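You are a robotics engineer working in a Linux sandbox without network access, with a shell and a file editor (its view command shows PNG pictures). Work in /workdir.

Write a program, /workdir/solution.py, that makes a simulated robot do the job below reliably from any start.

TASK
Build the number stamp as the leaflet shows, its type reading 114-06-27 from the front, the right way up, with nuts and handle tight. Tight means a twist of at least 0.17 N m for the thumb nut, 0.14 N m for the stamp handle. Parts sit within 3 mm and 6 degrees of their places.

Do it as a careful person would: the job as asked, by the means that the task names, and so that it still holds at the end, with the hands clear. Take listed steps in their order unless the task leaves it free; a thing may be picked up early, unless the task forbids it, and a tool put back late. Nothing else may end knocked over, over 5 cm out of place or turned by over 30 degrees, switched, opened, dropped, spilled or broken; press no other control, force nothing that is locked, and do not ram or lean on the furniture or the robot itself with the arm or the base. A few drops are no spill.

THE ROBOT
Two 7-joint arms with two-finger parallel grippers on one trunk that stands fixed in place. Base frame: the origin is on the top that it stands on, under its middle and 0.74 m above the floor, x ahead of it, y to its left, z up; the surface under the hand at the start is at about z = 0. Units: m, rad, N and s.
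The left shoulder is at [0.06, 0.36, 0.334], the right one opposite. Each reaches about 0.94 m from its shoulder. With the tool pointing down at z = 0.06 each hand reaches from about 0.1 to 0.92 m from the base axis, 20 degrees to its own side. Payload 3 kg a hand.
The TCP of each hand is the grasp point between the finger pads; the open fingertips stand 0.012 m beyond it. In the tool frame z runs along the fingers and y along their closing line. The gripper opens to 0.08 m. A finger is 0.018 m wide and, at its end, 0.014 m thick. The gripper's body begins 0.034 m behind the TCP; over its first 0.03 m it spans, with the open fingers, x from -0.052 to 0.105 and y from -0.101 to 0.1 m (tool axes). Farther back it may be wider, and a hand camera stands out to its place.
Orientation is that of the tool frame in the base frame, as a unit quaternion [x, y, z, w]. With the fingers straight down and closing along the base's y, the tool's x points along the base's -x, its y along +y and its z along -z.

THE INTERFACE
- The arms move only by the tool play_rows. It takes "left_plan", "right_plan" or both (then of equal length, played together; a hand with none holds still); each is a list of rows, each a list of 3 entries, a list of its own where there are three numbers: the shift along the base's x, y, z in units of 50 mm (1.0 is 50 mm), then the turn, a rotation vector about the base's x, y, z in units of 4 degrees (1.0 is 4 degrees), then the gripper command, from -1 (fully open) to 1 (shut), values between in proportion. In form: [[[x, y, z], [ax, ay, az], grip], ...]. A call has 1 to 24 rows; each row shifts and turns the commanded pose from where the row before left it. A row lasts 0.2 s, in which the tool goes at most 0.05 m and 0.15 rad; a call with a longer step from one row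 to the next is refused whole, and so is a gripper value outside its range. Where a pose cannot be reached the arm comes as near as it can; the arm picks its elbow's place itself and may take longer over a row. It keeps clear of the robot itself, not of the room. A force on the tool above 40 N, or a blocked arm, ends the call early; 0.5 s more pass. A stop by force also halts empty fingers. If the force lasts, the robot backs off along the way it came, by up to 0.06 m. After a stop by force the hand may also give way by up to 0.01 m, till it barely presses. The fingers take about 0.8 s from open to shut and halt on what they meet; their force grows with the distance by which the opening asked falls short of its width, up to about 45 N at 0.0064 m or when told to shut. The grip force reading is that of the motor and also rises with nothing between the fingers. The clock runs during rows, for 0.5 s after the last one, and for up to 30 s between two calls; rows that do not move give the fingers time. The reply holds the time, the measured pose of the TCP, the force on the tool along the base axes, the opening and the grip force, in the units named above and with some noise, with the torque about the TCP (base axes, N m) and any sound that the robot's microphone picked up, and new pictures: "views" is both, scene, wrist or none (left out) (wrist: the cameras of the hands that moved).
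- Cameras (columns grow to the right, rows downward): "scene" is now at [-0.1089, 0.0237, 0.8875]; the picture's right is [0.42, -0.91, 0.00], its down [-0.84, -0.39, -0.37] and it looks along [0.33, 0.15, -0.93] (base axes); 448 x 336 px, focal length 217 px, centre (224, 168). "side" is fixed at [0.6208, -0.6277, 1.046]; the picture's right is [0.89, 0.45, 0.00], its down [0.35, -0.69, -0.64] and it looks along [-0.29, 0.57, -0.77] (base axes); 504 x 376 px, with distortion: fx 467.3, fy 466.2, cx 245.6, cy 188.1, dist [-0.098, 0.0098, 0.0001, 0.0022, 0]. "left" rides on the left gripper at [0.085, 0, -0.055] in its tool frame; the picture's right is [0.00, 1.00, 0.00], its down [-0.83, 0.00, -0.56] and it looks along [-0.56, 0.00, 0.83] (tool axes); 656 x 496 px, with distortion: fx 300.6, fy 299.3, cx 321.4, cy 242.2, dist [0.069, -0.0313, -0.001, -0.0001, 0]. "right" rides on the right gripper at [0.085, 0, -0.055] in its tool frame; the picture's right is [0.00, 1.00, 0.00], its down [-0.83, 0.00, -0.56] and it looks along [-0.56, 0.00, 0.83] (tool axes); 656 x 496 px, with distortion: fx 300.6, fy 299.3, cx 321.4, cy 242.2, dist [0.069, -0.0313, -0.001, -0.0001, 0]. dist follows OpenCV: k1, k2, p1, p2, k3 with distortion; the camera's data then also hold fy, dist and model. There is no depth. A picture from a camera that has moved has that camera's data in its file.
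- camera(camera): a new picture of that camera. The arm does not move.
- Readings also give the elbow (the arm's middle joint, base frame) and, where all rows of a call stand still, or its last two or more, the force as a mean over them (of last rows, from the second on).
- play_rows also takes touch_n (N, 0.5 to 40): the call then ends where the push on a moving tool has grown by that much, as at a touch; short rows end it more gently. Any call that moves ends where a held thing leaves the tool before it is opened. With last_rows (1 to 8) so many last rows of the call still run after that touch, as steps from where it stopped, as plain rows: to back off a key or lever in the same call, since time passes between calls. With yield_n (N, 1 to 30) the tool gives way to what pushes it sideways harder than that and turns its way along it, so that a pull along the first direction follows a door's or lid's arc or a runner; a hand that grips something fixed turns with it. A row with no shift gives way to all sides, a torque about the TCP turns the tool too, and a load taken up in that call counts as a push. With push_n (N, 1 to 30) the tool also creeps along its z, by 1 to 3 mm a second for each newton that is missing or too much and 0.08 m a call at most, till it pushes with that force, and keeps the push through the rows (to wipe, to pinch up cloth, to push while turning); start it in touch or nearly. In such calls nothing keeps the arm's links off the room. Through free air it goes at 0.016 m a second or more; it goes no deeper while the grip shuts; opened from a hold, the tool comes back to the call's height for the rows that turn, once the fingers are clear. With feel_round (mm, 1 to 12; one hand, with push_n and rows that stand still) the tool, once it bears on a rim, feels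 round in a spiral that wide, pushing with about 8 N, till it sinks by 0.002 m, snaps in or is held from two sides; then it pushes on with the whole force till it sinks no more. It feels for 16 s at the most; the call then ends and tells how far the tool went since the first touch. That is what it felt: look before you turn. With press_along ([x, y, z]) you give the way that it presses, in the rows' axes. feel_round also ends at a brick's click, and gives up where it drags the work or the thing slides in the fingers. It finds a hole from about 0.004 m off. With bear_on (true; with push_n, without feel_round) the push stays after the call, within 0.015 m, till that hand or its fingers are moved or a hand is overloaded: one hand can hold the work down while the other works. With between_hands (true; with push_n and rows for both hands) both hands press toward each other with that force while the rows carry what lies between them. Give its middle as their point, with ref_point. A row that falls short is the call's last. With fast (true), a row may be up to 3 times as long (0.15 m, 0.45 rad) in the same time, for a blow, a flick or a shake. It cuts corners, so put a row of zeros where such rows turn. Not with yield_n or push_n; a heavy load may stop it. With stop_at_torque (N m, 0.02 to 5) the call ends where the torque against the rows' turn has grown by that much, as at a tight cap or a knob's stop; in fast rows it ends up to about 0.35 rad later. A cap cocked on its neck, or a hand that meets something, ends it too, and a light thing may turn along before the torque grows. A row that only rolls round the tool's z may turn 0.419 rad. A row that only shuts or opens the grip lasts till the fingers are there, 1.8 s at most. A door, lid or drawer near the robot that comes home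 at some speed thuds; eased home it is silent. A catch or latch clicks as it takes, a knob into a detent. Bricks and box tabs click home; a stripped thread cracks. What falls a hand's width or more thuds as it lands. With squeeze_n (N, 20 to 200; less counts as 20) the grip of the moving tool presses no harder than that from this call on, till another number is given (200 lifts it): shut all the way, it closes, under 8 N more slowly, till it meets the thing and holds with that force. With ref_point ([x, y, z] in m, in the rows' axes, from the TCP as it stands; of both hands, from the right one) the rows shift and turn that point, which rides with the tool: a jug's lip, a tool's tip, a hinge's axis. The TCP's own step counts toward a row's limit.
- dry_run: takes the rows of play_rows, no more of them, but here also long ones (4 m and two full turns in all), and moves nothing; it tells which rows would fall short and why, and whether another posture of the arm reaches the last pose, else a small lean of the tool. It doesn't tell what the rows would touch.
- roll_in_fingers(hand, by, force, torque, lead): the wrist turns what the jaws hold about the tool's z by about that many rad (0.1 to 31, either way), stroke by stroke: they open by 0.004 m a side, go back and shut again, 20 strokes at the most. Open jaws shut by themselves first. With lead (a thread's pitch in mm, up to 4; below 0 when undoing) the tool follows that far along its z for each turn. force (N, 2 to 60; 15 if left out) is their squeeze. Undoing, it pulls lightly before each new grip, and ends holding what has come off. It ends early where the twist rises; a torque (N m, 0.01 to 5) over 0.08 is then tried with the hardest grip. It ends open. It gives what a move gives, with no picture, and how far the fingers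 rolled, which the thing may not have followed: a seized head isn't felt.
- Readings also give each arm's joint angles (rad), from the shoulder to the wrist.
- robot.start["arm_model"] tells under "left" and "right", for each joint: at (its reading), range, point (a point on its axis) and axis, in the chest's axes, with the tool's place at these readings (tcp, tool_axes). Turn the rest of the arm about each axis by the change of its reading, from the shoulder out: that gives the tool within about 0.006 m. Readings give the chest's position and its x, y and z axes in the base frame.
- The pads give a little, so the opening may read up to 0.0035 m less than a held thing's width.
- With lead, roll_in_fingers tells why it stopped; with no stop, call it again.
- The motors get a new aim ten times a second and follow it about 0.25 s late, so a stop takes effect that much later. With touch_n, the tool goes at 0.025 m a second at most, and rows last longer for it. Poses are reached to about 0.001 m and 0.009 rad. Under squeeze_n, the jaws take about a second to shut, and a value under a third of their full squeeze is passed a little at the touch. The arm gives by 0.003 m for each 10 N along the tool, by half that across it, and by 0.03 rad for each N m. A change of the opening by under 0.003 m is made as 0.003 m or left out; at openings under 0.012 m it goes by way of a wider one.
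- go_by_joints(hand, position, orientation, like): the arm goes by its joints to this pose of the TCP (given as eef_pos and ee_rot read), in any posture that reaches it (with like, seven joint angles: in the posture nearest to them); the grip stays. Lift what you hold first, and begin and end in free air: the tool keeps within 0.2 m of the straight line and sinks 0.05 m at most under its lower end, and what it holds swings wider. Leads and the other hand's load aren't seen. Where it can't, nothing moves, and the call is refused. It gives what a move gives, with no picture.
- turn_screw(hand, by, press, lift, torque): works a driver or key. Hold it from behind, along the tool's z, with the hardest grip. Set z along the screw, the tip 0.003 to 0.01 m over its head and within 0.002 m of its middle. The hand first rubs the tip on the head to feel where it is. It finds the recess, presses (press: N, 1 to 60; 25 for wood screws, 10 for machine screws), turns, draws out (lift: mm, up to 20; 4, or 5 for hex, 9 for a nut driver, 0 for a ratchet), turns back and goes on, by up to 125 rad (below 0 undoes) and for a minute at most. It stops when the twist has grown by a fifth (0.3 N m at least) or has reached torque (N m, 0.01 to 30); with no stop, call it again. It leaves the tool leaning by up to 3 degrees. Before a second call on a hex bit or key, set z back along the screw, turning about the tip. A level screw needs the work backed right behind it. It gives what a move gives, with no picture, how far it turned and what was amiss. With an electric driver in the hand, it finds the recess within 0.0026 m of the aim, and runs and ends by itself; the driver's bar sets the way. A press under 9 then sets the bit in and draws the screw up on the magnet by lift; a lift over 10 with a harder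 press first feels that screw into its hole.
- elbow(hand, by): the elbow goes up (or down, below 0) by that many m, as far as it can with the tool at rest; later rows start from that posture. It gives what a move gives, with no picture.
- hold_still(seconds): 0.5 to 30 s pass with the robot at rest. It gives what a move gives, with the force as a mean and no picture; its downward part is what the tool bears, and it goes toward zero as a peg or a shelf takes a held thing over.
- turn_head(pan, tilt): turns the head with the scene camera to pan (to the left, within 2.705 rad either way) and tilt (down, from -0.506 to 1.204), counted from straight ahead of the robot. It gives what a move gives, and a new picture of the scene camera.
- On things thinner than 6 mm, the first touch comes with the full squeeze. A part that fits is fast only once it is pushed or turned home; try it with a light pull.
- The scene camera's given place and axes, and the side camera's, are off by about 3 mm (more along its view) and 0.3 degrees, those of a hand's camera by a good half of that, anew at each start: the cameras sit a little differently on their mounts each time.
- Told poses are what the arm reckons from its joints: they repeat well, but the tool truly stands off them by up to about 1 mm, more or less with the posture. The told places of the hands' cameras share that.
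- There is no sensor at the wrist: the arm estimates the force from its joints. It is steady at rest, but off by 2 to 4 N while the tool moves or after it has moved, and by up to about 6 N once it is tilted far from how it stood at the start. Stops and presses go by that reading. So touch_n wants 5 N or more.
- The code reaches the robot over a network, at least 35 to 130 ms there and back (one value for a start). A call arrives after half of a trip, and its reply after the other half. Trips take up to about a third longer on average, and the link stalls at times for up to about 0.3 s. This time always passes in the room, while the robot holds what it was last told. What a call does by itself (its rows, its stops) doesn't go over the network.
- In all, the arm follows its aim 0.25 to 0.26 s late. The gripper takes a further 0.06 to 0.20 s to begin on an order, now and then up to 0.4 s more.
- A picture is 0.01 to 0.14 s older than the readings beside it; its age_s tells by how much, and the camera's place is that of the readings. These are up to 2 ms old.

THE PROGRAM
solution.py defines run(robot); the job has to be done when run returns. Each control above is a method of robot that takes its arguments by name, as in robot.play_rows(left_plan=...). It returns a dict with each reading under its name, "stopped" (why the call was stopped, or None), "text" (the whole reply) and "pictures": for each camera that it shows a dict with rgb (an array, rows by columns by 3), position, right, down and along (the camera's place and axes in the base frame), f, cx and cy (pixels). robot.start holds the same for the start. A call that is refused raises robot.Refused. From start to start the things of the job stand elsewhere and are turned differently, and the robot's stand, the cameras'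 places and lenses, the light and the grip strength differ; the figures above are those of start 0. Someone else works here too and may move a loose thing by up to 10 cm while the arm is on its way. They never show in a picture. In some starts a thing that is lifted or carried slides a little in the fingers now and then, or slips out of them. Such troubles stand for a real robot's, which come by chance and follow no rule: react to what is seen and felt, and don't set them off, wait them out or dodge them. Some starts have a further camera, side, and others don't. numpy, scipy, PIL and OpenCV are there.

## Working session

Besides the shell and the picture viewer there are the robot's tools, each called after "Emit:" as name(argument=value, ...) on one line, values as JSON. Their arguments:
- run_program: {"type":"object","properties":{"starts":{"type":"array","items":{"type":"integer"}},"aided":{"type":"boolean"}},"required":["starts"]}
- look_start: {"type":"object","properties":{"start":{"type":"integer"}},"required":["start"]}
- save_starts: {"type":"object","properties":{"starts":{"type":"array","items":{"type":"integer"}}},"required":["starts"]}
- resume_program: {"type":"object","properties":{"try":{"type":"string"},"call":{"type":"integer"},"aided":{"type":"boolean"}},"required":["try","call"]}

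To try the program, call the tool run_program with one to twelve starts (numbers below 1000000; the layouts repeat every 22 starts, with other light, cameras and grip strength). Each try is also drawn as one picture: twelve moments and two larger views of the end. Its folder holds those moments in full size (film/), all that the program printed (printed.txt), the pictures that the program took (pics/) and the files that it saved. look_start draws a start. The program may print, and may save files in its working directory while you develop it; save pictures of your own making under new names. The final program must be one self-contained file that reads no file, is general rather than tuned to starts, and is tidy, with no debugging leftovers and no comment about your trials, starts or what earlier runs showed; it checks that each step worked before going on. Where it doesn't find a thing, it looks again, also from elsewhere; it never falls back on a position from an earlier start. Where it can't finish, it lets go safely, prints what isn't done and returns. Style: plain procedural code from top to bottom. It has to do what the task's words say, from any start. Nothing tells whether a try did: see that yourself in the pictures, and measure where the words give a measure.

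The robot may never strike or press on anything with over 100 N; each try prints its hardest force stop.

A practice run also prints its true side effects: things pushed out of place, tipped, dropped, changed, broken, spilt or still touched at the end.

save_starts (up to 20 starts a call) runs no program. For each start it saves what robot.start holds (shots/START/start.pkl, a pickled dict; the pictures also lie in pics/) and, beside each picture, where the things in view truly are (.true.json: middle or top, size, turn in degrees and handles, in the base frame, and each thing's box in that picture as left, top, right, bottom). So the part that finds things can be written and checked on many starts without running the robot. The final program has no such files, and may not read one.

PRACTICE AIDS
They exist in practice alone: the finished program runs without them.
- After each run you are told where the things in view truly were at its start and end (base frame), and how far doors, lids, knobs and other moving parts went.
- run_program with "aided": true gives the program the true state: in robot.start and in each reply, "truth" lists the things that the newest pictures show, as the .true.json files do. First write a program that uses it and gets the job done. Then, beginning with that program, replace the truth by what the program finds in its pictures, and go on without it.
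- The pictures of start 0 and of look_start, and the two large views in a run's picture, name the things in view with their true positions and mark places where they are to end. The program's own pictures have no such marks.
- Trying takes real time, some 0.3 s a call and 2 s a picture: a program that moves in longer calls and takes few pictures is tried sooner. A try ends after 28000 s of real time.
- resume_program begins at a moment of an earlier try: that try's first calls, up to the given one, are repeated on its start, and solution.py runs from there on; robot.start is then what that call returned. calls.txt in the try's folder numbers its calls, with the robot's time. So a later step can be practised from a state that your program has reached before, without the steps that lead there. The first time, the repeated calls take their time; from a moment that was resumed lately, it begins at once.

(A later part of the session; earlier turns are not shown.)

```bash
cd /workdir/dev && cat p3_vision.py p4_parts.py
```

```text
# ---------------------------------------------------------------- pictures

CAMERA = np.array([[0, -0.8264, -0.5631, 85], [1, 0, 0, 0], [0, -0.5631, 0.8264, -55], [0, 0, 0, 1]])


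def make_view(hand, picture, tool, gap, arms):
    """A picture with its camera's pose and a mask of the pixels that the robot itself leaves free."""
    axes = np.array([picture["right"], picture["down"], picture["along"]]).T
    tool = tool.copy()
    tool[:3, :3] = Rotation.from_matrix(axes @ CAMERA[:3, :3].T).as_matrix()
    view = {"hand": hand, "tool": tool, "gap": gap, "eye": tool @ state["mount"][hand] @ CAMERA,
            "image": cv2.GaussianBlur(np.asarray(picture["rgb"], np.float32), (0, 0), 0.6),
            "focal": np.array([picture["f"], picture.get("fy", picture["f"])]),
            "centre": np.array([picture["cx"], picture["cy"]]), "dist": picture.get("dist", np.zeros(5)),
            "held": {name: tool @ in_hand for name, in_hand in filter(None, [state["held"].get(hand)])}}
    free = np.zeros(view["image"].shape[:2], np.uint8)
    free[4:-4, 4:-4] = 1
    outlines = []
    for s in (1, -1):
        pad = corners(boxes((-8, 9, s * (gap / 2 + 0.3), s * (gap / 2 + 14.5), -7, 9)))[0]
        neck = corners(boxes((-10, 10, s * (gap / 2 + 8), s * (gap / 2 + 16), -6.5, -5)))[0]
        root = corners(boxes((-13, 13, s * (gap / 2 + 8), s * (gap / 2 + 28), -45, -25)))[0]
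        outlines += [carry(tool, pad), carry(tool, np.vstack([neck, root]))]
    round_about = np.array([d for d in itertools.product((-1, 0, 1), repeat=3) if any(d)], float)
    round_about /= norm(round_about, axis=1, keepdims=True)
    own = arm_balls(hand, arms[hand])[np.r_[LINK <= 3, True, True]]
    for *centre, radius in np.vstack([MAST, own, arm_balls(OTHER[hand], arms[OTHER[hand]])]):
        if carry(inv(view["eye"]), centre)[2] > radius + 20:
            outlines.append(centre + radius * round_about)
    for outline in outlines:
        cv2.fillConvexPoly(free, cv2.convexHull(np.round(project(view, outline)).astype(np.int32)), 0)
    view["free"] = cv2.erode(free, np.ones((3, 3), np.uint8))
    return view


def look(hand):
    picture = state["robot"].camera(camera=hand)["pictures"][hand]
    return make_view(hand, picture, tool_pose(hand), opening(hand), {h: joints(h) for h in OTHER})


def project(view, points):
    seen = carry(inv(view["eye"]), points)
    x, y = np.moveaxis(seen[..., :2] / np.maximum(seen[..., 2:], 1), -1, 0)
    k1, k2, p1, p2 = view["dist"][:4]
    r = np.minimum(x * x + y * y, 2.4)
    bend = 1 + k1 * r + k2 * r * r
    u, v = x * bend + p2 * (r + 2 * x * x) + 2 * p1 * x * y, y * bend + p1 * (r + 2 * y * y) + 2 * p2 * x * y
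    pixels = np.stack([u, v], -1) * view["focal"] + view["centre"]
    return np.where(seen[..., 2:] > 15, np.clip(pixels, -9000, 9000), -9000)


def sample(image, pixels, way=cv2.INTER_LINEAR):
    grid = pixels.reshape(len(pixels), -1, 2).astype(np.float32)
    return cv2.remap(image, grid[..., 0], grid[..., 1], way).reshape(pixels.shape[:-1] + image.shape[2:])


def is_free(view, pixels):
    return sample(view["free"], pixels, cv2.INTER_NEAREST) > 0 if pixels.size else np.zeros(pixels.shape[:-1], bool)


def entries(starts, ends, solids, inset=0.0):
    """For each box, the share of the way from each start to its end at which the box is met; above 1 where it isn't."""
    half = norm(solids[:, :3, :3], axis=1)[:, None]
    axes = solids[:, :3, :3] / half
    start, way = (starts - solids[:, None, :3, 3]) @ axes, (ends - starts) @ axes + 1e-9
    near, far = (inset - half - start) / way, (half - inset - start) / way
    enter = np.maximum(np.minimum(near, far).max(2), 0)
    return np.where(enter < np.maximum(near, far).min(2), enter, np.inf)


def covered(points, eye, solids):
    """Whether a box stands between each point and the eye."""
    return (entries(points, eye, solids, 0.2) < 1).any(0)


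def line(start, end, spacing=3.0):
    """Points along an edge, each with the edge's direction."""
    start, way = np.array(start, float), np.subtract(end, start)
    count = max(2, int(norm(way) / spacing))
    return np.c_[start + np.outer((np.arange(count) + 1) / (count + 1), way), np.tile(way / norm(way), (count, 1))]


def rectangle(x0, x1, y0, y1, z, spacing=3.0):
    ends = [(x0, y0, z), (x1, y0, z), (x1, y1, z), (x0, y1, z)]
    return np.vstack([line(ends[k - 1], ends[k], spacing) for k in range(4)])


def ring(x, z, radius, count):
    a = np.arange(count) * 2 * np.pi / count
    return np.c_[x + radius * np.cos(a), radius * np.sin(a), z + 0 * a, -np.sin(a), np.cos(a), 0 * a]


def edge_profiles(view, T, edges, reach):
    """For each edge point: its pixel, its normal, the colour steps across it and how it moves with the pose."""
    def pixels_at(pose, shift=0.0):
        return project(view, carry(pose, edges[:, :3] + shift * edges[:, 3:]))
    pixels = pixels_at(T)
    along = pixels_at(T, 0.1) - pixels
    along /= norm(along, axis=1, keepdims=True) + 1e-9
    normal = along[:, ::-1] * [-1, 1]
    across = np.arange(-reach - 1, reach + 1.01, 0.5)
    grid = (pixels[:, None, None] + across[:, None, None] * normal[:, None, None]
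            + np.array([-1.5, 0, 1.5])[:, None] * along[:, None, None])
    colours = 16 * np.sqrt(np.maximum(sample(view["image"], grid, cv2.INTER_CUBIC).mean(2), 0) + 10)
    steps = norm(colours[:, 2:] - colours[:, :-2], axis=2)
    steps *= is_free(view, grid[:, 1:-1, 1])
    motion = np.stack([((pixels_at(T @ nudge(1e-3 * unit)) - pixels) * normal).sum(1) * 1e3 for unit in np.eye(6)], 1)
    return steps, motion


def gather(views, T, edges_of, reach):
    found = [edge_profiles(view, T, edges, reach) for view in views for edges in [edges_of(view, T)] if len(edges)]
    return [np.concatenate(part) for part in zip(*found)] if found else (np.zeros((0, int(4 * reach) + 3)), np.zeros((0, 6)))


def search(views, T, edges_of, play):
    """The pose within the play (rows of steps in the part's axes) whose edges meet most colour steps."""
    _, motion = gather(views, T, edges_of, 1)
    if len(motion) < 8:
        return T
    widths = np.percentile(np.abs(motion @ play.T), 90, axis=0)
    reach = int(min(widths.sum() + 3, 70))
    steps, motion = gather(views, T, edges_of, reach)
    steps = steps / (steps + 6)
    steps = cv2.GaussianBlur(steps, (0, 1), 1.2) - cv2.GaussianBlur(steps, (0, 1), 6)
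    pick = np.linspace(0, len(steps) - 1, min(len(steps), 500)).astype(int)
    grain = max(1.5, (np.prod(2 * widths + 1) / 12000) ** (1 / len(play)))
    shares = np.array(list(itertools.product(*[np.linspace(-1, 1, 2 * int(np.ceil(w / grain)) + 1) for w in widths])))
    index = np.clip(np.rint(2 * (shares @ play @ motion[pick].T + reach) + 1), 0, steps.shape[1] - 1).astype(int)
    score = steps[pick, index].sum(1) * (1 - 0.08 * (shares ** 2).mean(1))
    return T @ nudge(shares[score.argmax()] @ play)


def refine(views, T, edges_of, play):
    """Draws the edges onto the nearest colour steps. Gives the pose and the share of edge points that found one."""
    moved, met = np.zeros(len(play)), 0.0
    for reach in (4, 3, 2, 2):
        steps, motion = gather(views, T, edges_of, reach)
        if len(steps) < 8:
            return T, 0.0
        across = np.arange(-reach, reach + 0.01, 0.5)
        peaks = np.where((steps[:, 1:-1] >= steps[:, :-2]) & (steps[:, 1:-1] > steps[:, 2:]), steps[:, 1:-1], 0)
        best = (peaks * np.exp(-(across / reach) ** 2)).argmax(1)
        before, top, after = (steps[np.arange(len(steps)), best + k] for k in range(3))
        offset = across[best] + 0.25 * (before - after) / np.minimum(before - 2 * top + after, -1e-6)
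        strength = np.where(peaks.max(1) > 2.5, np.minimum(top / 10, 1), 0)
        offset = np.clip(offset, -reach, reach)
        J, step = motion @ play.T, np.zeros(len(play))
        for _ in range(8):
            weight = strength / (1 + ((offset - J @ step) / (0.3 * reach)) ** 2)
            step = np.linalg.solve(J.T @ (weight[:, None] * J) + 2 * np.eye(len(play)), J.T @ (weight * offset) - 2 * moved)
        T, moved = T @ nudge(step @ play), moved + step
        met = np.mean(np.minimum(2 * strength, 1) * (np.abs(offset - J @ step) < 0.9))
    return T, met


# ---------------------------------------------------------------- the parts

STUD, PITCH = 100.0, 18.0
LONG, SCREWED = ("frame", "cover"), ("nut", "handle")
FINGER_EDGES = [((9.1, 1.5, 8.75), (9.3, 8.0, 8.7)), ((8.66, 9.35, 7.0), (8.72, 9.33, -7.5)),
                ((-7.45, 1.5, -6.45), (-7.68, 7.0, -6.48)), ((7.86, 7.94, -6.22), (-6.14, 7.92, -6.23)),
                ((8.61, 14.38, 6.5), (8.68, 14.42, -5.5)), ((-9.4, 9.87, -9.6), (-10.11, 15.45, -19.28)),
                ((8.98, 17.26, -8.75), (9.73, 21.93, -16.93))]
BULB = [(8.6, 16), (11.9, 20), (14.3, 24.5), (14.75, 29), (14.4, 33), (12.5, 35.5), (10.6, 36)]


def turned(x, profile, count):
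    """Rings (x, radius, z, normal) of the round surface that a smooth profile of (radius, z) sweeps."""
    curve = CubicSpline(np.arange(len(profile)), profile)
    along = np.linspace(0, len(profile) - 1, count)
    return np.c_[np.full(count, x), curve(along), curve(along, 1)[:, ::-1] * [1, -1]]


def silhouette(rings, eye):
    """The points, with directions, where the sight from an eye grazes a round surface."""
    x, radius, z, outward, upward = rings.T
    bearing, far = np.arctan2(eye[1], eye[0] - x), np.hypot(eye[1], eye[0] - x)
    cosine = (radius - upward * (eye[2] - z) / np.maximum(outward, 1e-6)) / np.maximum(far, 1e-6)
    found = []
    for s in (1, -1):
        a = bearing + s * np.arccos(np.clip(cosine, -1, 1))
        points = np.c_[x + radius * np.cos(a), radius * np.sin(a), z]
        ways = np.cross(eye - points, np.c_[outward * np.cos(a), outward * np.sin(a), upward])
        found.append(np.c_[points, ways / norm(ways, axis=1, keepdims=True)][np.abs(cosine) < 1])
    return np.vstack(found)


def drums(*steps):
    """Boxes that together fill round bodies, each given as x, radius, z0, z1."""
    return np.concatenate([place(x) @ spin(2, np.arange(6) * np.pi / 6) @ boxes((-0.966 * r, 0.966 * r, -0.26 * r, 0.26 * r, z0, z1))
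                           for x, r, z0, z1 in steps])


def outline(spans, edges, skin=(), **paint):
    """A part's boxes, its sharp edges, its round surfaces, and the boxes that show, by colour and all together."""
    paint = {colour: boxes(*spans) if solids is None else solids for colour, solids in paint.items()}
    return {"solids": boxes(*spans), "edges": np.vstack(edges), "skin": np.vstack([np.zeros((0, 5)), *skin]), "paint": paint,
            "screens": np.concatenate(list(paint.values()))}


def jig_shape():
    spans = [(-129.5, 129.5, -34, 34, 0, 13.8), (-118.5, 118.5, 16.9, 20.2, 0, 23.7), (-152, 152, -11.5, 11.5, 0, 4)]
    edges = [rectangle(-129.3, 129.3, -33.9, 33.9, 13.8, 4), rectangle(-129.5, 129.5, -34, 34, 0, 6)]
    for s in (1, -1):
        spans += [(s * 10.6, s * 118.5, -20.2, -16.9, 0, 23.7), (s * 115, s * 118.5, -20.2, 20.2, 0, 23.7),
                  (s * 88, s * 115, -16.9, 16.9, 0, 16.8), (s * 137, s * 147, -5, 5, 0, 7)]
        edges += [line((s * 88.1, -16.9, 16.8), (s * 88.1, 16.9, 16.8)), line((s * 152, -11.5, 3), (s * 152, 11.5, 3))]
        edges += [line((s * 130, y, 3), (s * 152, y, 3)) for y in (-11.5, 11.5)]
        for x, y in ((118.5, 20.2), (115, 16.9)):
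            edges += [line((0, y, 23.6), (s * x, y, 23.6), 4), line((s * 10.6, -y, 23.6), (s * x, -y, 23.6), 4),
                      line((s * x, -y, 23.6), (s * x, y, 23.6), 2)]
    return outline(spans, edges, slate=None)


def frame_shape():
    spans = [(-114, 114, -16, 16, 0, 14.8), (-9, 9, -30, -16, 0, 6)]
    edges = [rectangle(-114, 114, -16, 16, 14.7), rectangle(-114, 114, -16, 16, 0, 5), rectangle(-9, 9, -30, -15, 5.8, 2),
             rectangle(-9, 9, -30, -16, 0, 2)]
    edges += [rectangle(k * PITCH - x, k * PITCH + x, -y, y, z) for k in range(-4, 5) for x, y, z in ((7.5, 10.5, 14.7), (7.4, 7.2, 0))]
    skin, yellow, grey = [], spans[:1], []
    for x in (-STUD, STUD):
        spans += [(x - 7.3, x + 7.3, -7.3, 7.3, 0, 33.2), (x - 3, x + 3, -3, 3, 0, 46)]
        yellow.append((x - 5.3, x + 5.3, -5.3, 5.3, 1, 33.2))
        grey.append((x - 2.2, x + 2.2, -2.2, 2.2, 1, 45))
        edges += [ring(x, 33.2, 7.2, 16), ring(x, 46, 2.1, 8)]
        skin += [turned(x, [(7.3, 17), (7.3, 32)], 7), turned(x, [(3, 35), (3, 44)], 6)]
    return outline(spans, edges, skin, yellow=boxes(*yellow), red=boxes(spans[1]), grey=boxes(*grey))


def type_shape():
    edges = [rectangle(-6.1, 6.1, -8.75, 8.75, 36, 1.2), rectangle(-7, 7, -10, 10, 4.9, 1.5), rectangle(-5, 5, -6, 6, 0, 2)]
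    edges += [line((x, y, 5), (x, y, 35), 2.5) for x in (-6.9, 6.9) for y in (-9.9, 9.9)]
    return outline([(-7, 7, -10, 10, 0, 36)], edges, beech=boxes((-7, 7, -10, 10, 4.9, 36)), red=boxes((-5, 5, -6, 6, 0, 5)),
                   grey=boxes((-6, 6, -8.7, 8.7, 35, 36.1), (-6, 6, -10.1, -9, 19, 35)))


def cover_shape():
    edges = [rectangle(-114, 114, -15, 15, 5.5), rectangle(-114, 114, -15, 15, 0.5, 6), ring(0, 8.4, 6.4, 32),
             ring(-STUD, 5.5, 3.5, 16), ring(STUD, 5.5, 3.5, 16)]
    return outline([(-114, 114, -15, 15, 0, 5.5), (-6.5, 6.5, -6.5, 6.5, 0, 8.4), (-3, 3, -3, 3, 0, 15)], edges,
                   clear=boxes((-114, 114, -15, 15, 0.5, 5.5)))


def nut_shape():
    edges = [ring(0, 15, 10.6, 48), ring(0, 15, 3, 24), ring(0, 4.3, 11, 32), ring(0, 0, 8, 32), ring(0, 0, 3, 24)]
    return outline([(-11.5, 11.5, -11.5, 11.5, 4, 15), (-8, 8, -8, 8, 0, 4)], edges,
                   [turned(0, [(11.4, 5), (11.4, 14)], 6), turned(0, [(8, 1), (8, 3)], 2)], grey=drums((0, 10.8, 4.3, 15), (0, 8, 0, 4.3)))


def handle_shape():
    return outline([(-9, 9, -9, 9, 0, 18), (-15, 15, -15, 15, 18, 36)], [ring(0, 0, 9, 32)],
                   [turned(0, BULB, 60), turned(0, [(9, 1), (9, 9)], 6)],
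                   red=drums((0, 8.5, 0, 20), (0, 11.5, 20, 35), (0, 14, 24.5, 33)))


def leaflet_shape():
    board = place(y=-96.5) @ spin(0, -0.47) @ boxes((-210, 210, 0, 5, 0, 297))
    part = outline([(-210, 210, -96, 97, 0, 3), (-210, 210, -20, 97, 0, 150)], [line((-210, -96.5, 2), (210, -96.5, 2), 6)]
                   + [line((x, -96.5, 2), (x, 38, 265), 6) for x in (-210, 210)], grey=board)
    return {**part, "solids": np.concatenate([part["solids"], board])}


SHAPES = {
    "jig": jig_shape(), "frame": frame_shape(), "type": type_shape(), "cover": cover_shape(), "nut": nut_shape(),
    "handle": handle_shape(), "leaflet": leaflet_shape(),
    "rack": outline([(-90, 90, -80, 80, 0, 16)], [rectangle(-90, 90, -80, 80, 16, 5), rectangle(-90, 90, -80, 80, 0, 8)], oak=None),
    "rest": outline([(-66, -54, -23, 23, 0, 12), (54, 66, -23, 23, 0, 12), (-54, 54, -5, 5, 0, 4)],
                    [rectangle(-66, -54, -23, 23, 12), rectangle(54, 66, -23, 23, 12), rectangle(-54, 54, -5, 5, 4)], oak=None),
}


def kind(name):
    return name.split()[0]


def shape(name):
    return SHAPES[kind(name)]


def edges_facing(name, eye):
    """The edges that a part shows to an eye, which is given in the part's axes."""
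    edges = np.vstack([shape(name)["edges"], silhouette(shape(name)["skin"], eye)])
    if name == "handle" and norm(eye[:2]) < 0.3 * abs(eye[2] - 29):
        edges = np.vstack([edges, ring(0, 29, 14.75, 48)])
    return edges[~covered(edges[:, :3], eye, shape(name)["screens"])]


def edges_in_sight(name):
    """Gives the function that lists which of a part's edges a view shows when the part has a pose."""
    def edges_of(view, T):
        edges = edges_facing(name, carry(inv(T), view["eye"][:3, 3]))
        edges = edges[is_free(view, project(view, carry(T, edges[:, :3])))]
        others = [P @ shape(other)["screens"] for other, P in {**state["places"], **view["held"]}.items()
                  if other != name and other != "cover" and norm(P[:3, 3] - T[:3, 3]) < 330]
        return edges[~covered(carry(T, edges[:, :3]), view["eye"][:3, 3], np.concatenate([boxes()] + others))]
    return edges_of


def play_about(T, pivot, sizes):
    """Steps of these sizes along and about a pivot pose's axes, written in the axes of the part at T."""
    local = inv(T) @ pivot
    shifts = np.c_[local[:3, :3].T, np.zeros((3, 3))]
    turns = np.c_[np.cross(local[:3, 3], local[:3, :3].T), local[:3, :3].T]
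    return (np.vstack([shifts, turns]) * np.array(sizes)[:, None])[np.nonzero(sizes)]


def fit(name, views, T, wide, fine, pivot=None):
    """Fits a part to views: a search over the wide play, then a refinement within the fine one."""
    edges_of = edges_in_sight(name)
    if pivot is None:
        pivot = place(*T[:3, 3], yaw_of(T))
    if any(wide):
        T = search(views, T, edges_of, play_about(T, pivot, wide))
    return refine(views, T, edges_of, play_about(T, pivot, fine))


def finger_edges(view, _):
    half = [0, view["gap"] / 2, 0]
    return np.vstack([line(np.add(a, half) * [1, s, 1], np.add(b, half) * [1, s, 1], 1.2)
                      for s in (1, -1) for a, b in FINGER_EDGES])


def camera_mount(views):
    """How the camera sits on its mount, found from where its own fingers show, and how well they fit."""
    bare = [{**view, "eye": CAMERA, "free": np.ones_like(view["free"])} for view in views]
    T = search(bare, np.eye(4), finger_edges, np.diag([4.5, 4.5, 5.5, 0, 0, 0])[:3])
    T, met = refine(bare, T, finger_edges, np.diag([2, 2, 2, 0.003, 0.003, 0.003]))
    return inv(T), met
```

```bash
cd /workdir/dev && cat p5_find.py p5b_hunt.py
```

```text
# ---------------------------------------------------------------- finding things

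BENCH = (-110.0, 720.0, -820.0, 820.0)
LOOKS = {  # height of the face that shows; its colour and spread; its patch; the plain patch round it; the play
    "leaflet": (8, (0.45, 0.25, 0.14), (0.3, 0.08, 0.08), (-205, 205, -94, -70), (-225, 225, -120, -70), (12, 12, 0, 0, 0, 0.05)),
    "jig": (14, (-0.4, 0.25, 0.26), (0.4, 0.1, 0.1), (-128, 128, -33, 33), (-140, 140, -45, 45), (7, 7, 0, 0, 0, 0.05)),
    "rack": (16, (0.0, 0.48, -0.07), (0.5, 0.13, 0.15), (-88, 88, -78, 78), (-102, 102, -92, 92), (8, 8, 0, 0, 0, 0.07)),
    "frame": (12, (0.05, 0.44, -0.6), (0.9, 0.25, 0.3), (-113, 113, -15, 15), (-124, 124, -26, 26), (8, 7, 0, 0, 0, 0.05)),
    "rest": (8, (0.2, 0.4, -0.03), (0.4, 0.13, 0.13), (-66, 66, -23, 23), (-78, 78, -33, 33), (8, 6, 0, 0, 0, 0.07)),
    "handle": (30, (-0.2, 1.05, 0.16), (0.7, 0.35, 0.2), (-10, 10, -10, 10), (-22, 22, -22, 22), (8, 8, 0, 0, 0, 0)),
    "cover": (8, (0.14, 0.07, 0.14), (0.25, 0.07, 0.05), (-112, 112, -13, 13), (-124, 124, -27, 27), (12, 7, 0, 0, 0, 0.06)),
    "nut": (15, (0.4, 0.24, 0.2), (0.45, 0.08, 0.08), (-9, 9, -9, 9), (-17, 17, -17, 17), (5, 5, 0, 0, 0, 0)),
    "type": (41, (0.55, 0.28, 0.14), (0.35, 0.1, 0.09), (-5, 5, -8, 8), (-11, 11, -14, 14), (3, 3, 0, 0, 0, 0.2)),
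}
LIES_ON = {"cover": ("jig", "rest", "nut", "frame", "rack"), "rest": ("cover",), "jig": ("frame", "cover"), "frame": ("jig",),
           "type": ("jig", "frame", "rack")}
POCKETS = [place(x, y, 5) for y in (-56, 0, 56) for x in (-69, -23, 23, 69)]
STROKES = {  # the middle lines of the signs on the labels
    "-": [(-3.2, 0), (3.2, 0)],
    "0": [(0, 6.7), (2.3, 5.5), (3, 1.4), (2.3, -2.7), (0, -3.8), (-2.3, -2.7), (-3, 1.4), (-2.3, 5.5), (0, 6.7)],
    "1": [(-3, 4.5), (0.3, 6.7), (0.3, -3.7), (-3.2, -3.7), (3.4, -3.7)],
    "2": [(-3, 4.5), (-1.6, 6.4), (1.2, 6.5), (2.9, 4.8), (2.4, 2.5), (-2.2, -1.7), (-3.2, -3.7), (3.3, -3.7)],
    "3": [(-3, 4.8), (-1.5, 6.5), (1.3, 6.5), (2.8, 4.8), (2, 2.5), (-0.5, 1.6), (2.4, 0.6), (3.1, -1.7), (1.5, -3.7),
          (-1.5, -3.7), (-3.2, -1.9)],
    "4": [(2, -3.9), (2, 6.6), (1.2, 6.6), (-3.7, -1.3), (3.8, -1.3)],
    "5": [(2.8, 6.5), (-2.4, 6.5), (-2.7, 1.9), (0.5, 2.7), (2.8, 1.3), (3.1, -1.4), (1.3, -3.7), (-1.5, -3.7), (-3.1, -2.2)],
    "6": [(2.8, 5.2), (1, 6.7), (-1.6, 6), (-3, 2.5), (-2.7, -2), (0, -3.8), (2.6, -2.6), (3, 0.3), (1, 2.5), (-2.8, 1)],
    "7": [(-3.3, 6.5), (3.2, 6.5), (0.3, 1.5), (-1, -3.8)],
    "8": [(0, 1.7), (2.3, 2.8), (2.7, 5.2), (0, 6.8), (-2.7, 5.2), (-2.3, 2.8), (2.6, 0.4), (3, -2.2), (0, -3.9), (-3, -2.2),
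          (-2.6, 0.4), (0, 1.7)],
    "9": [(-2.8, -2.4), (-1, -3.9), (1.6, -3.2), (3, 0.3), (2.7, 4.8), (0, 6.6), (-2.6, 5.4), (-3, 2.5), (-1, 0.3), (2.8, 1.8)],
}


def tints(view):
    """Each pixel's brightness, redness and blueness, counted from the green of the bench."""
    if "tints" not in view:
        image = view["image"]
        red, green, blue = np.moveaxis(image, 2, 0)
        bench = image[(green > 1.12 * red) & (green > 1.1 * blue) & (view["free"] > 0)]
        bench = np.median(bench, axis=0) if len(bench) > 2000 else np.array([92, 120, 94])
        red, green, blue = np.moveaxis(np.log((image + 8) / (bench + 8)), 2, 0)
        view["tints"] = np.stack([(red + green + blue) / 3, red - green, blue - green], 2).astype(np.float32)
    return view["tints"]


def likeness(views, points, name):
    """How much each point has a part's colour, as a mean over the views that see it."""
    colour, spread = LOOKS[kind(name)][1:3]
    total, count = np.zeros(points.shape[:-1]), np.zeros(points.shape[:-1])
    for view in views:
        pixels = project(view, points)
        seen = is_free(view, pixels)
        total += seen * np.exp(-0.5 * (((sample(tints(view), pixels) - colour) / spread) ** 2).sum(-1))
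        count += seen
    return total / np.maximum(count, 1)


def open_ground(name, corner, cell, size):
    """A map of the cells that belong neither to the robot nor to a thing that the part can't lie on."""
    ground = np.ones(size, np.uint8)
    for ball in [MAST[0], *foot_balls("left"), *foot_balls("right")]:
        cv2.circle(ground, np.int32((ball[:2] - corner)[::-1] / cell), int((ball[3] + 10) / cell), 0, -1)
    for other, P in state["places"].items():
        if other != name and kind(other) not in LIES_ON.get(kind(name), ()):
            solids = boxes((-230, 230, -96, 300, 0, 1)) if other == "leaflet" else shape(other)["solids"]
            for outline_points in corners(P @ solids):
                cv2.fillConvexPoly(ground, cv2.convexHull(np.int32(np.rint((outline_points[:, 1::-1] - corner[::-1]) / cell))), 0)
    return cv2.erode(ground, np.ones((3, 3), np.uint8))


def patches(name, views, region, count, height=None):
    """The level poses within a region at which a part's colour fills its outline best, with their scores."""
    z, _, _, inner, outer, _ = LOOKS[kind(name)]
    cell = 3.0 if inner[1] > 50 else 1.5
    x, y = np.meshgrid(np.arange(*region[:2], cell), np.arange(*region[2:], cell), indexing="ij")
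    alike = likeness(views, np.stack([x, y, 0 * x + (height or z)], 2), name).astype(np.float32)
    alike *= open_ground(name, np.array(region[::2]), cell, x.shape)
    half = int(np.hypot(outer[0], outer[2]) / cell) + 1
    u, v = np.mgrid[-half:half + 1, -half:half + 1] * cell
    yaws = {"nut": [0], "handle": [0], "type": np.radians(np.arange(-180, 0, 15))}.get(kind(name), np.radians(np.arange(-180, 0, 4)))
    scores = []
    for yaw in yaws:
        a, b = u * np.cos(yaw) + v * np.sin(yaw), v * np.cos(yaw) - u * np.sin(yaw)
        within, about = ((a >= x0) & (a <= x1) & (b >= y0) & (b <= y1) for x0, x1, y0, y1 in (inner, outer))
        if name == "rest":
            within &= (np.abs(a) > 54) | (np.abs(b) < 5)
        kernel = within / within.sum() - (about & ~within) / (about & ~within).sum()
        scores.append(cv2.filter2D(alike, -1, kernel, borderType=cv2.BORDER_CONSTANT))
    best, turn = np.max(scores, axis=0), np.argmax(scores, axis=0)
    found = []
    while len(found) < count and best.max() > 0.1:
        i = np.unravel_index(best.argmax(), best.shape)
        found.append((float(best[i]), place(x[i], y[i], 0, yaws[turn[i]])))
        best[np.hypot(x - x[i], y - y[i]) < max(15, inner[1] / 4)] = -1
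    return found


def bench_region(views):
    """The limits in x and y of the green top that the robot stands on."""
    xs, ys = np.arange(*BENCH[:2], 10), np.arange(*BENCH[2:], 10)
    x, y = np.meshgrid(xs, ys, indexing="ij")
    green = np.zeros(x.shape, bool)
    for view in views:
        pixels = project(view, np.stack([x, y, 0 * x], 2))
        green |= is_free(view, pixels) & (np.abs(sample(tints(view), pixels)[..., 1:]).max(2) < 0.1)
    rows, columns = xs[green.mean(1) > 0.2], ys[green.mean(0) > 0.3]
    return (rows[0], rows[-1], columns[0], columns[-1]) if len(rows) and len(columns) else BENCH


def region_about(point, reach):
    x0, x1, y0, y1 = state["bench"]
    x, y = np.clip(point[:2], (x0, y0), (x1, y1))
    return max(x - reach, x0), min(x + reach, x1), max(y - reach, y0), min(y + reach, y1)


def tab_in_front(views, T):
    """The frame's pose, turned end for end if its red tab shows at the back."""
    tab = likeness(views, carry(T, [[(x, s * y, 5) for x in (-5, 0, 5) for y in (20, 23, 26)] for s in (1, -1)]), "handle")
    return T @ spin(2, np.pi * (tab[0].sum() > tab[1].sum()))


def settle(name, views, T):
    """Fits a part from a rough level pose, trying the ways in which it may lie."""
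    wide = np.array(LOOKS[kind(name)][5])
    if name == "cover":
        T, _ = fit(name, views, raised(T, 4), wide, (3, 3, 6, 0, 0.05, 0.02))
        tries = [(place(*T[:2, 3], z, yaw_of(T)) @ spin(0, roll)) for z, roll in
                 ((0, 0), (12, 0), (7, 0.3), (7, -0.3), (10, 0.6), (10, -0.6))]
        fits = [fit(name, views, P, (6, 4, 0, 0, 0.06, 0.015), (3, 3, 3, 0.1, 0.03, 0.02)) for P in tries]
        T, met = max(fits, key=lambda found: found[1] - 0.08 * abs(found[0][2, 1]))
        level = place(*T[:2, 3], 12 * (T[2, 3] > 7), yaw_of(T))
        flat, flat_met = fit(name, views, level, (3, 2, 0, 0, 0, 0.01), (2, 2, 0, 0, 0, 0.01))
        return (flat, flat_met) if flat_met > met - 0.12 else (T, met)
    return fit(name, views, tab_in_front(views, T) if name == "frame" else T, wide, wide / 2)


def find(name, views, region):
    """The best fitting pose of a part within a region, or None."""
    spots = patches(name, views, region, {"nut": 12, "handle": 4, "rest": 6}.get(kind(name), 3))
    fits = [(*settle(name, views, T), score) for score, T in spots]
    T, met, score = max(fits, key=lambda found: found[1] + found[2], default=(None, 0, 0))
    trace("find", name, [(f[0][:3, 3].round(), round(f[1], 2), round(f[2], 2)) for f in fits])
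    return T if met > 0.45 else None


def sign_picture(sign, blur):
    """How a sign shows on its label, at four pixels to the mm."""
    picture = np.ones((69, 45), np.float32)
    cv2.polylines(picture, [np.int32(np.rint(np.array(STROKES[sign]) * [4, -4] + [22, 34]))], False, 0.2, 8)
    if sign != "-":
        picture[58:65, 2:43] = 0.35
    return cv2.GaussianBlur(picture, (0, 0), blur)[2:-2, 2:-2]


def read_label(views, T, play=1.25):
    """The sign on the type at a pose, how well it matches, and the pose in which it stands the right way up."""
    x, y = np.meshgrid(np.arange(-5 - play, 5.1 + play, 0.25), np.arange(8 + play, -8.1 - play, -0.25))
    points = carry(T, np.stack([x, y, 0 * x + 36], 2))
    scores = {(sign, turn): [] for sign in STROKES for turn in (0, 2)}
    seen = [(cv2.contourArea(np.float32(pixels[[0, 0, -1, -1], [0, -1, -1, 0]])), view, pixels)
            for view in views for pixels in [project(view, points)] if is_free(view, pixels).all()]
    for area, view, pixels in sorted(seen, key=lambda sight: -sight[0])[:3]:
        label = sample(view["image"], pixels, cv2.INTER_CUBIC)[..., 1]
        for (sign, turn), matches in scores.items():
            picture = sign_picture(sign, 1 + 60 / np.sqrt(area + 20))
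            matches.append(cv2.matchTemplate(np.rot90(label, turn).copy(), picture, cv2.TM_CCOEFF_NORMED).max())
    sign, turn = max(scores, key=lambda key: sum(scores[key]))
    return sign, np.mean(scores[sign, turn] or [0]), T @ spin(2, (sign != "-") * turn * np.pi / 2)


# ---------------------------------------------------------------- finding a part that may lie in any way

COLOURS = {  # tints, their spread, the weight of a patch that has them and of one that lacks them
    "beech": ((0.1, 0.44, -0.13), (0.8, 0.1, 0.12), 1, 0.6), "oak": ((0.0, 0.5, -0.07), (0.7, 0.11, 0.13), 1, 0.6),
    "red": ((-0.4, 1.1, 0.14), (0.9, 0.33, 0.2), 3, 1), "yellow": ((0, 0.47, -0.7), (1, 0.22, 0.3), 1, 0.2),
    "grey": ((0.35, 0.26, 0.16), (0.5, 0.08, 0.08), 1.5, 0.25), "slate": ((-0.4, 0.22, 0.24), (0.35, 0.1, 0.1), 1, 0.2),
    "clear": ((0.14, 0.07, 0.14), (0.25, 0.07, 0.05), 1, 0.1),
}
SIDES = np.array([spin(0, k * np.pi / 2) for k in range(4)] + [spin(1, np.pi / 2), spin(1, -np.pi / 2)])
BEARINGS = np.array([spin(2, 2.4 * k) @ spin(1, np.arccos(1 - (k + 0.5) / 150)) for k in range(300)])
FOOT_PLATES = np.concatenate([place(x, y) @ drums((0, 90, 0, 30)) for hand in OTHER for x, y, _, _ in foot_balls(hand)])
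KNURL = np.vstack([line((x, y, 5), (x, y, 14), 2) for x, y in ring(0, 0, 11.3, 24)[:, :2]])
FACE_POINTS, EDGE_POINTS = 56, 32
ROUNDS = (  # the pictures' blur, the poses kept, the poses tried near each of those, and how far from it
    (2.5, 400, 20, 4), (2.5, 200, 20, 3), (2, 120, 30, 2), (1.5, 80, 30, 1.5), (1, 60, 30, 1), (1, 50, 30, 0.6), (1, 50, 1, 0))


def extent(name):
    """A part's middle and its half sizes."""
    points = corners(shape(name)["solids"]).reshape(-1, 3)
    return (points.max(0) + points.min(0)) / 2, np.ptp(points, axis=0) / 2


@functools.cache
def aspects(name):
    """What a part shows toward each bearing: points on its faces, on its edges and just along those; colours; area."""
    middle, half = extent(name)
    hues = np.concatenate([[k] * len(solids) for k, solids in enumerate(shape(name)["paint"].values())])
    scatter = np.random.default_rng(0).uniform(-1, 1, (2500, 3)) * [1, 1, 0] * norm(half)
    found = []
    for bearing in BEARINGS:
        eye, aims = middle + 250 * bearing[:3, 2], middle + carry(bearing, scatter)
        shares = entries(eye[None], aims, shape(name)["screens"])
        hits = np.flatnonzero(shares.min(0) < np.inf)
        picked = np.resize(hits, FACE_POINTS)
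        faces = eye + shares.min(0)[picked, None] * (aims[picked] - eye)
        edges = edges_facing(name, eye)
        if name == "nut":
            edges = np.vstack([edges, KNURL[KNURL[:, :2] @ bearing[:2, 2] > 6.5]])
        edges = edges[np.linspace(0, len(edges) - 1, EDGE_POINTS).astype(int)]
        points = np.vstack([faces, edges[:, :3], edges[:, :3] + edges[:, 3:]]) - middle
        found.append((points, hues[shares.argmin(0)[picked]], len(hits)))
    points, hues, areas = map(np.array, zip(*found))
    return points, hues, areas / areas.mean()


def aspect(name, poses, ways):
    """What a part shows, with its middle at each of these poses, toward a direction in the base's axes."""
    points, hues, areas = aspects(kind(name))
    k = ((ways[..., None, :] @ poses[:, :3, :3])[:, 0] @ BEARINGS[:, :3, 2].T).argmax(1)
    return points[k] @ np.swapaxes(poses[:, :3, :3], 1, 2) + poses[:, None, :3, 3], hues[k], areas[k]


def alike(view, colour):
    tint, spread = COLOURS[colour][:2]
    return np.exp(-0.5 * (((tints(view) - tint) / spread) ** 2).sum(-1))


def shadow(view, solids):
    """A mask of the pixels in which these boxes show, with a margin."""
    mask = np.zeros(view["free"].shape, np.uint8)
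    for points in corners(solids):
        pixels = project(view, np.linspace(points, points[:, None], 5).reshape(-1, 3))
        if pixels.max() > -9000:
            cv2.fillConvexPoly(mask, cv2.convexHull(np.int32(np.rint(pixels[pixels.max(1) > -9000]))), 1)
    return cv2.dilate(mask, np.ones((7, 7), np.uint8))


def evidence(name, view):
    """Pictures of what speaks for each of a part's colours beyond the things known, and of how the edges run."""
    known = shadow(view, FOOT_PLATES)
    for other, P in state["places"].items():
        if other == "leaflet" or kind(other) == "type":
            known = np.maximum(known, shadow(view, P @ shape(other)["solids"]))
            continue
        for colour, solids in shape(other)["paint"].items():
            known = np.maximum(known, shadow(view, P @ solids) * alike(view, colour) ** 0.25)
    maps = []
    for colour in shape(name)["paint"]:
        match, (gain, loss) = alike(view, colour), COLOURS[colour][2:]
        maps.append(gain * match * (1 - known) - loss * (1 - match) ** 3)
    dx, dy = (cv2.Sobel(2 * np.sqrt(view["image"] + 10), -1, *order) for order in ((1, 0), (0, 1)))
    run = ((dy - 1j * dx) ** 2).sum(2)
    run /= np.abs(run) + 12
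    return np.float32(np.stack([*maps, run.real, run.imag], 2) * view["free"][..., None])


def height_map(region):
    """Gives the function that tells how high the known things reach at points within a region."""
    corner = np.array(region[2::-2]) - 150
    top = np.zeros((int(region[1] - region[0]) + 300, int(region[3] - region[2]) + 300), np.uint8)
    solids = np.concatenate([boxes()] + [P @ shape(other)["solids"] for other, P in state["places"].items()])
    for points in sorted(corners(solids), key=lambda points: points[:, 2].max()):
        cv2.fillConvexPoly(top, cv2.convexHull(np.int32(np.rint(points[:, 1::-1] - corner))), min(points[:, 2].max(), 250))
    return lambda points: sample(top, points[..., 1::-1] - corner, cv2.INTER_NEAREST)


def agreement(name, views, maps, poses, top):
    """How well each pose of a part's middle agrees with the views' colours and edges, and rests on something."""
    under = aspect(name, poses, np.array([0.0, 0, -1]))[0][:, :-EDGE_POINTS]
    total = -0.08 * (np.clip(-under[..., 2].min(1) - 0.5, 0, 20) + np.clip((under[..., 2] - top(under)).min(1) - 1.5, 0, 5))
    for view, picture in zip(views, maps):
        points, hues, areas = aspect(name, poses, view["eye"][:3, 3] - poses[:, :3, 3])
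        pixels, onward = np.split(project(view, points), [-EDGE_POINTS], 1)
        bare = (points[..., 2] + 2.5 > top(points))[:, :-EDGE_POINTS, None]
        faces, edges = np.split(sample(picture, pixels, cv2.INTER_NEAREST) * bare, [FACE_POINTS], 1)
        run = ((onward - pixels[:, FACE_POINTS:]) @ [1, 1j]) ** 2
        along = (edges[..., -2] * run.real + edges[..., -1] * run.imag) / (np.abs(run) + 0.05)
        total += (np.take_along_axis(faces, hues[..., None], 2).mean((1, 2)) * areas ** 0.5 + 2 * along.mean(1)) / len(views)
    return total


def proposals(name, views, maps, top, region, chance, count=16000):
    """Poses of a part's middle, turned by chance, that put one of its colours where the views show it."""
    spots = np.stack(np.mgrid[region[0]:region[1]:3, region[2]:region[3]:3, 3:40:7], 3)
    spots = spots.reshape(len(spots), -1, 3).astype(float)
    spots[..., 2] += top(spots)
    votes, seen = 0, 1
    for view, picture in zip(views, maps):
        pixels = project(view, spots)
        votes, seen = votes + np.sqrt(np.maximum(sample(picture, pixels)[..., :-2], 0)), seen + is_free(view, pixels)
    odds = (votes / seen[..., None]).ravel() ** 6 + 1e-12
    spot, hue = np.divmod(chance.choice(len(odds), count, p=odds / odds.sum()), votes.shape[-1])
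    poses = spin(2, chance.uniform(0, 2 * np.pi, count)) @ SIDES[chance.integers(0, 4 if name in LONG else 6, count)]
    poses[::3] = poses[::3] @ nudge(chance.normal(0, 0.5, (len(poses[::3]), 6)))
    points, hues, _ = aspect(name, poses, np.array([0.0, 0, 1]))
    anchors = points[np.arange(count), ((hues == hue[:, None]) + chance.uniform(0, 1, hues.shape)).argmax(1)]
    poses[:, :3, 3] += spots.reshape(-1, 3)[spot] - anchors
    return poses


def hunt(name, views, region):
    """The poses within a region, in any attitude, that agree best with the views: the best first, with their scores."""
    chance, (middle, half), top = np.random.default_rng(0), extent(name), height_map(region)
    sharp = [evidence(name, view) for view in views]
    poses = proposals(name, views, [cv2.GaussianBlur(picture, (0, 0), 2) for picture in sharp], top, region, chance)[:, None]
    for blur, keep, brood, spread in ROUNDS:
        weights = np.float32([1] * len(shape(name)["paint"]) + [blur ** 0.7] * 2)
        maps = [cv2.GaussianBlur(picture, (0, 0), blur) * weights for picture in sharp]
        scores = agreement(name, views, maps, poses.reshape(-1, 4, 4), top).reshape(len(poses), -1)
        order = np.argsort(-scores.max(1))[:5 * keep]
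        poses, scores = poses[order, scores[order].argmax(1)], scores[order].max(1)
        crowd = np.tril(norm(poses[:, None, :3, 3] - poses[:, :3, 3], axis=2) < 15, -1).sum(1)
        poses, scores = poses[crowd < keep / 3][:keep], scores[crowd < keep / 3][:keep]
        steps = chance.normal(0, spread, (len(poses), brood, 6)) * np.linspace(0, 1, brood)[:, None] ** 0.5
        poses = poses[:, None] @ nudge(steps * np.r_[np.maximum(half / 30, 1), 1.5 / np.sqrt(half @ half - half ** 2)])
    found = []
    for score, P in zip(scores, poses[:, 0]):
        if all(norm(P[:3, 3] - carry(T, middle)) > 1.6 * half.max() for _, T in found):
            found.append((float(score), P @ place(*-middle)))
    return found


def polish(name, views, T):
    """Refines a pose in all directions. A part that is nearly level, or nearly on the bench, is taken to be so."""
    middle, half = extent(name)
    play = np.r_[2, 2, 2, 2 / np.sqrt(half @ half - half ** 2)]
    rolls, slides = spin(0, np.linspace(-0.4, 0.4, 5)), [place(x) for x in range(-24, 25, 4)]
    for steps, wide in [(rolls, (0, 5, 5, 0.1, 0, 0)), (slides, (0,) * 6)] * 2 * (name in LONG):
        T, _ = max((fit(name, views, P @ place(z=-7), wide, play, P) for P in T @ place(z=7) @ steps), key=lambda found: found[1])
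        T = tab_in_front(views, T) if name == "frame" else T
    T, _ = fit(name, views, T, (0,) * 6, play, T @ place(*middle))
    excess = (lean_of(T) + np.pi / 4) % (np.pi / 2) - np.pi / 4
    if abs(excess) < 0.25 and (kind(name) == "nut" or norm(T[2, :2] * half[:2]) < 2.2):
        axis = np.cross(T[:3, 2] + 1e-9, [0, 0, 1])
        T = T @ place(*middle) @ nudge(np.r_[0, 0, 0, excess * axis @ T[:3, :3] / norm(axis)]) @ place(*-middle)
    gap = lowest(T @ shape(name)["screens"])
    return fit(name, views, raised(T, -gap * (gap < 3)), (0,) * 6, (2, 2, 0, 0, 0, play[3:].min()), place(*carry(T, middle)))
```

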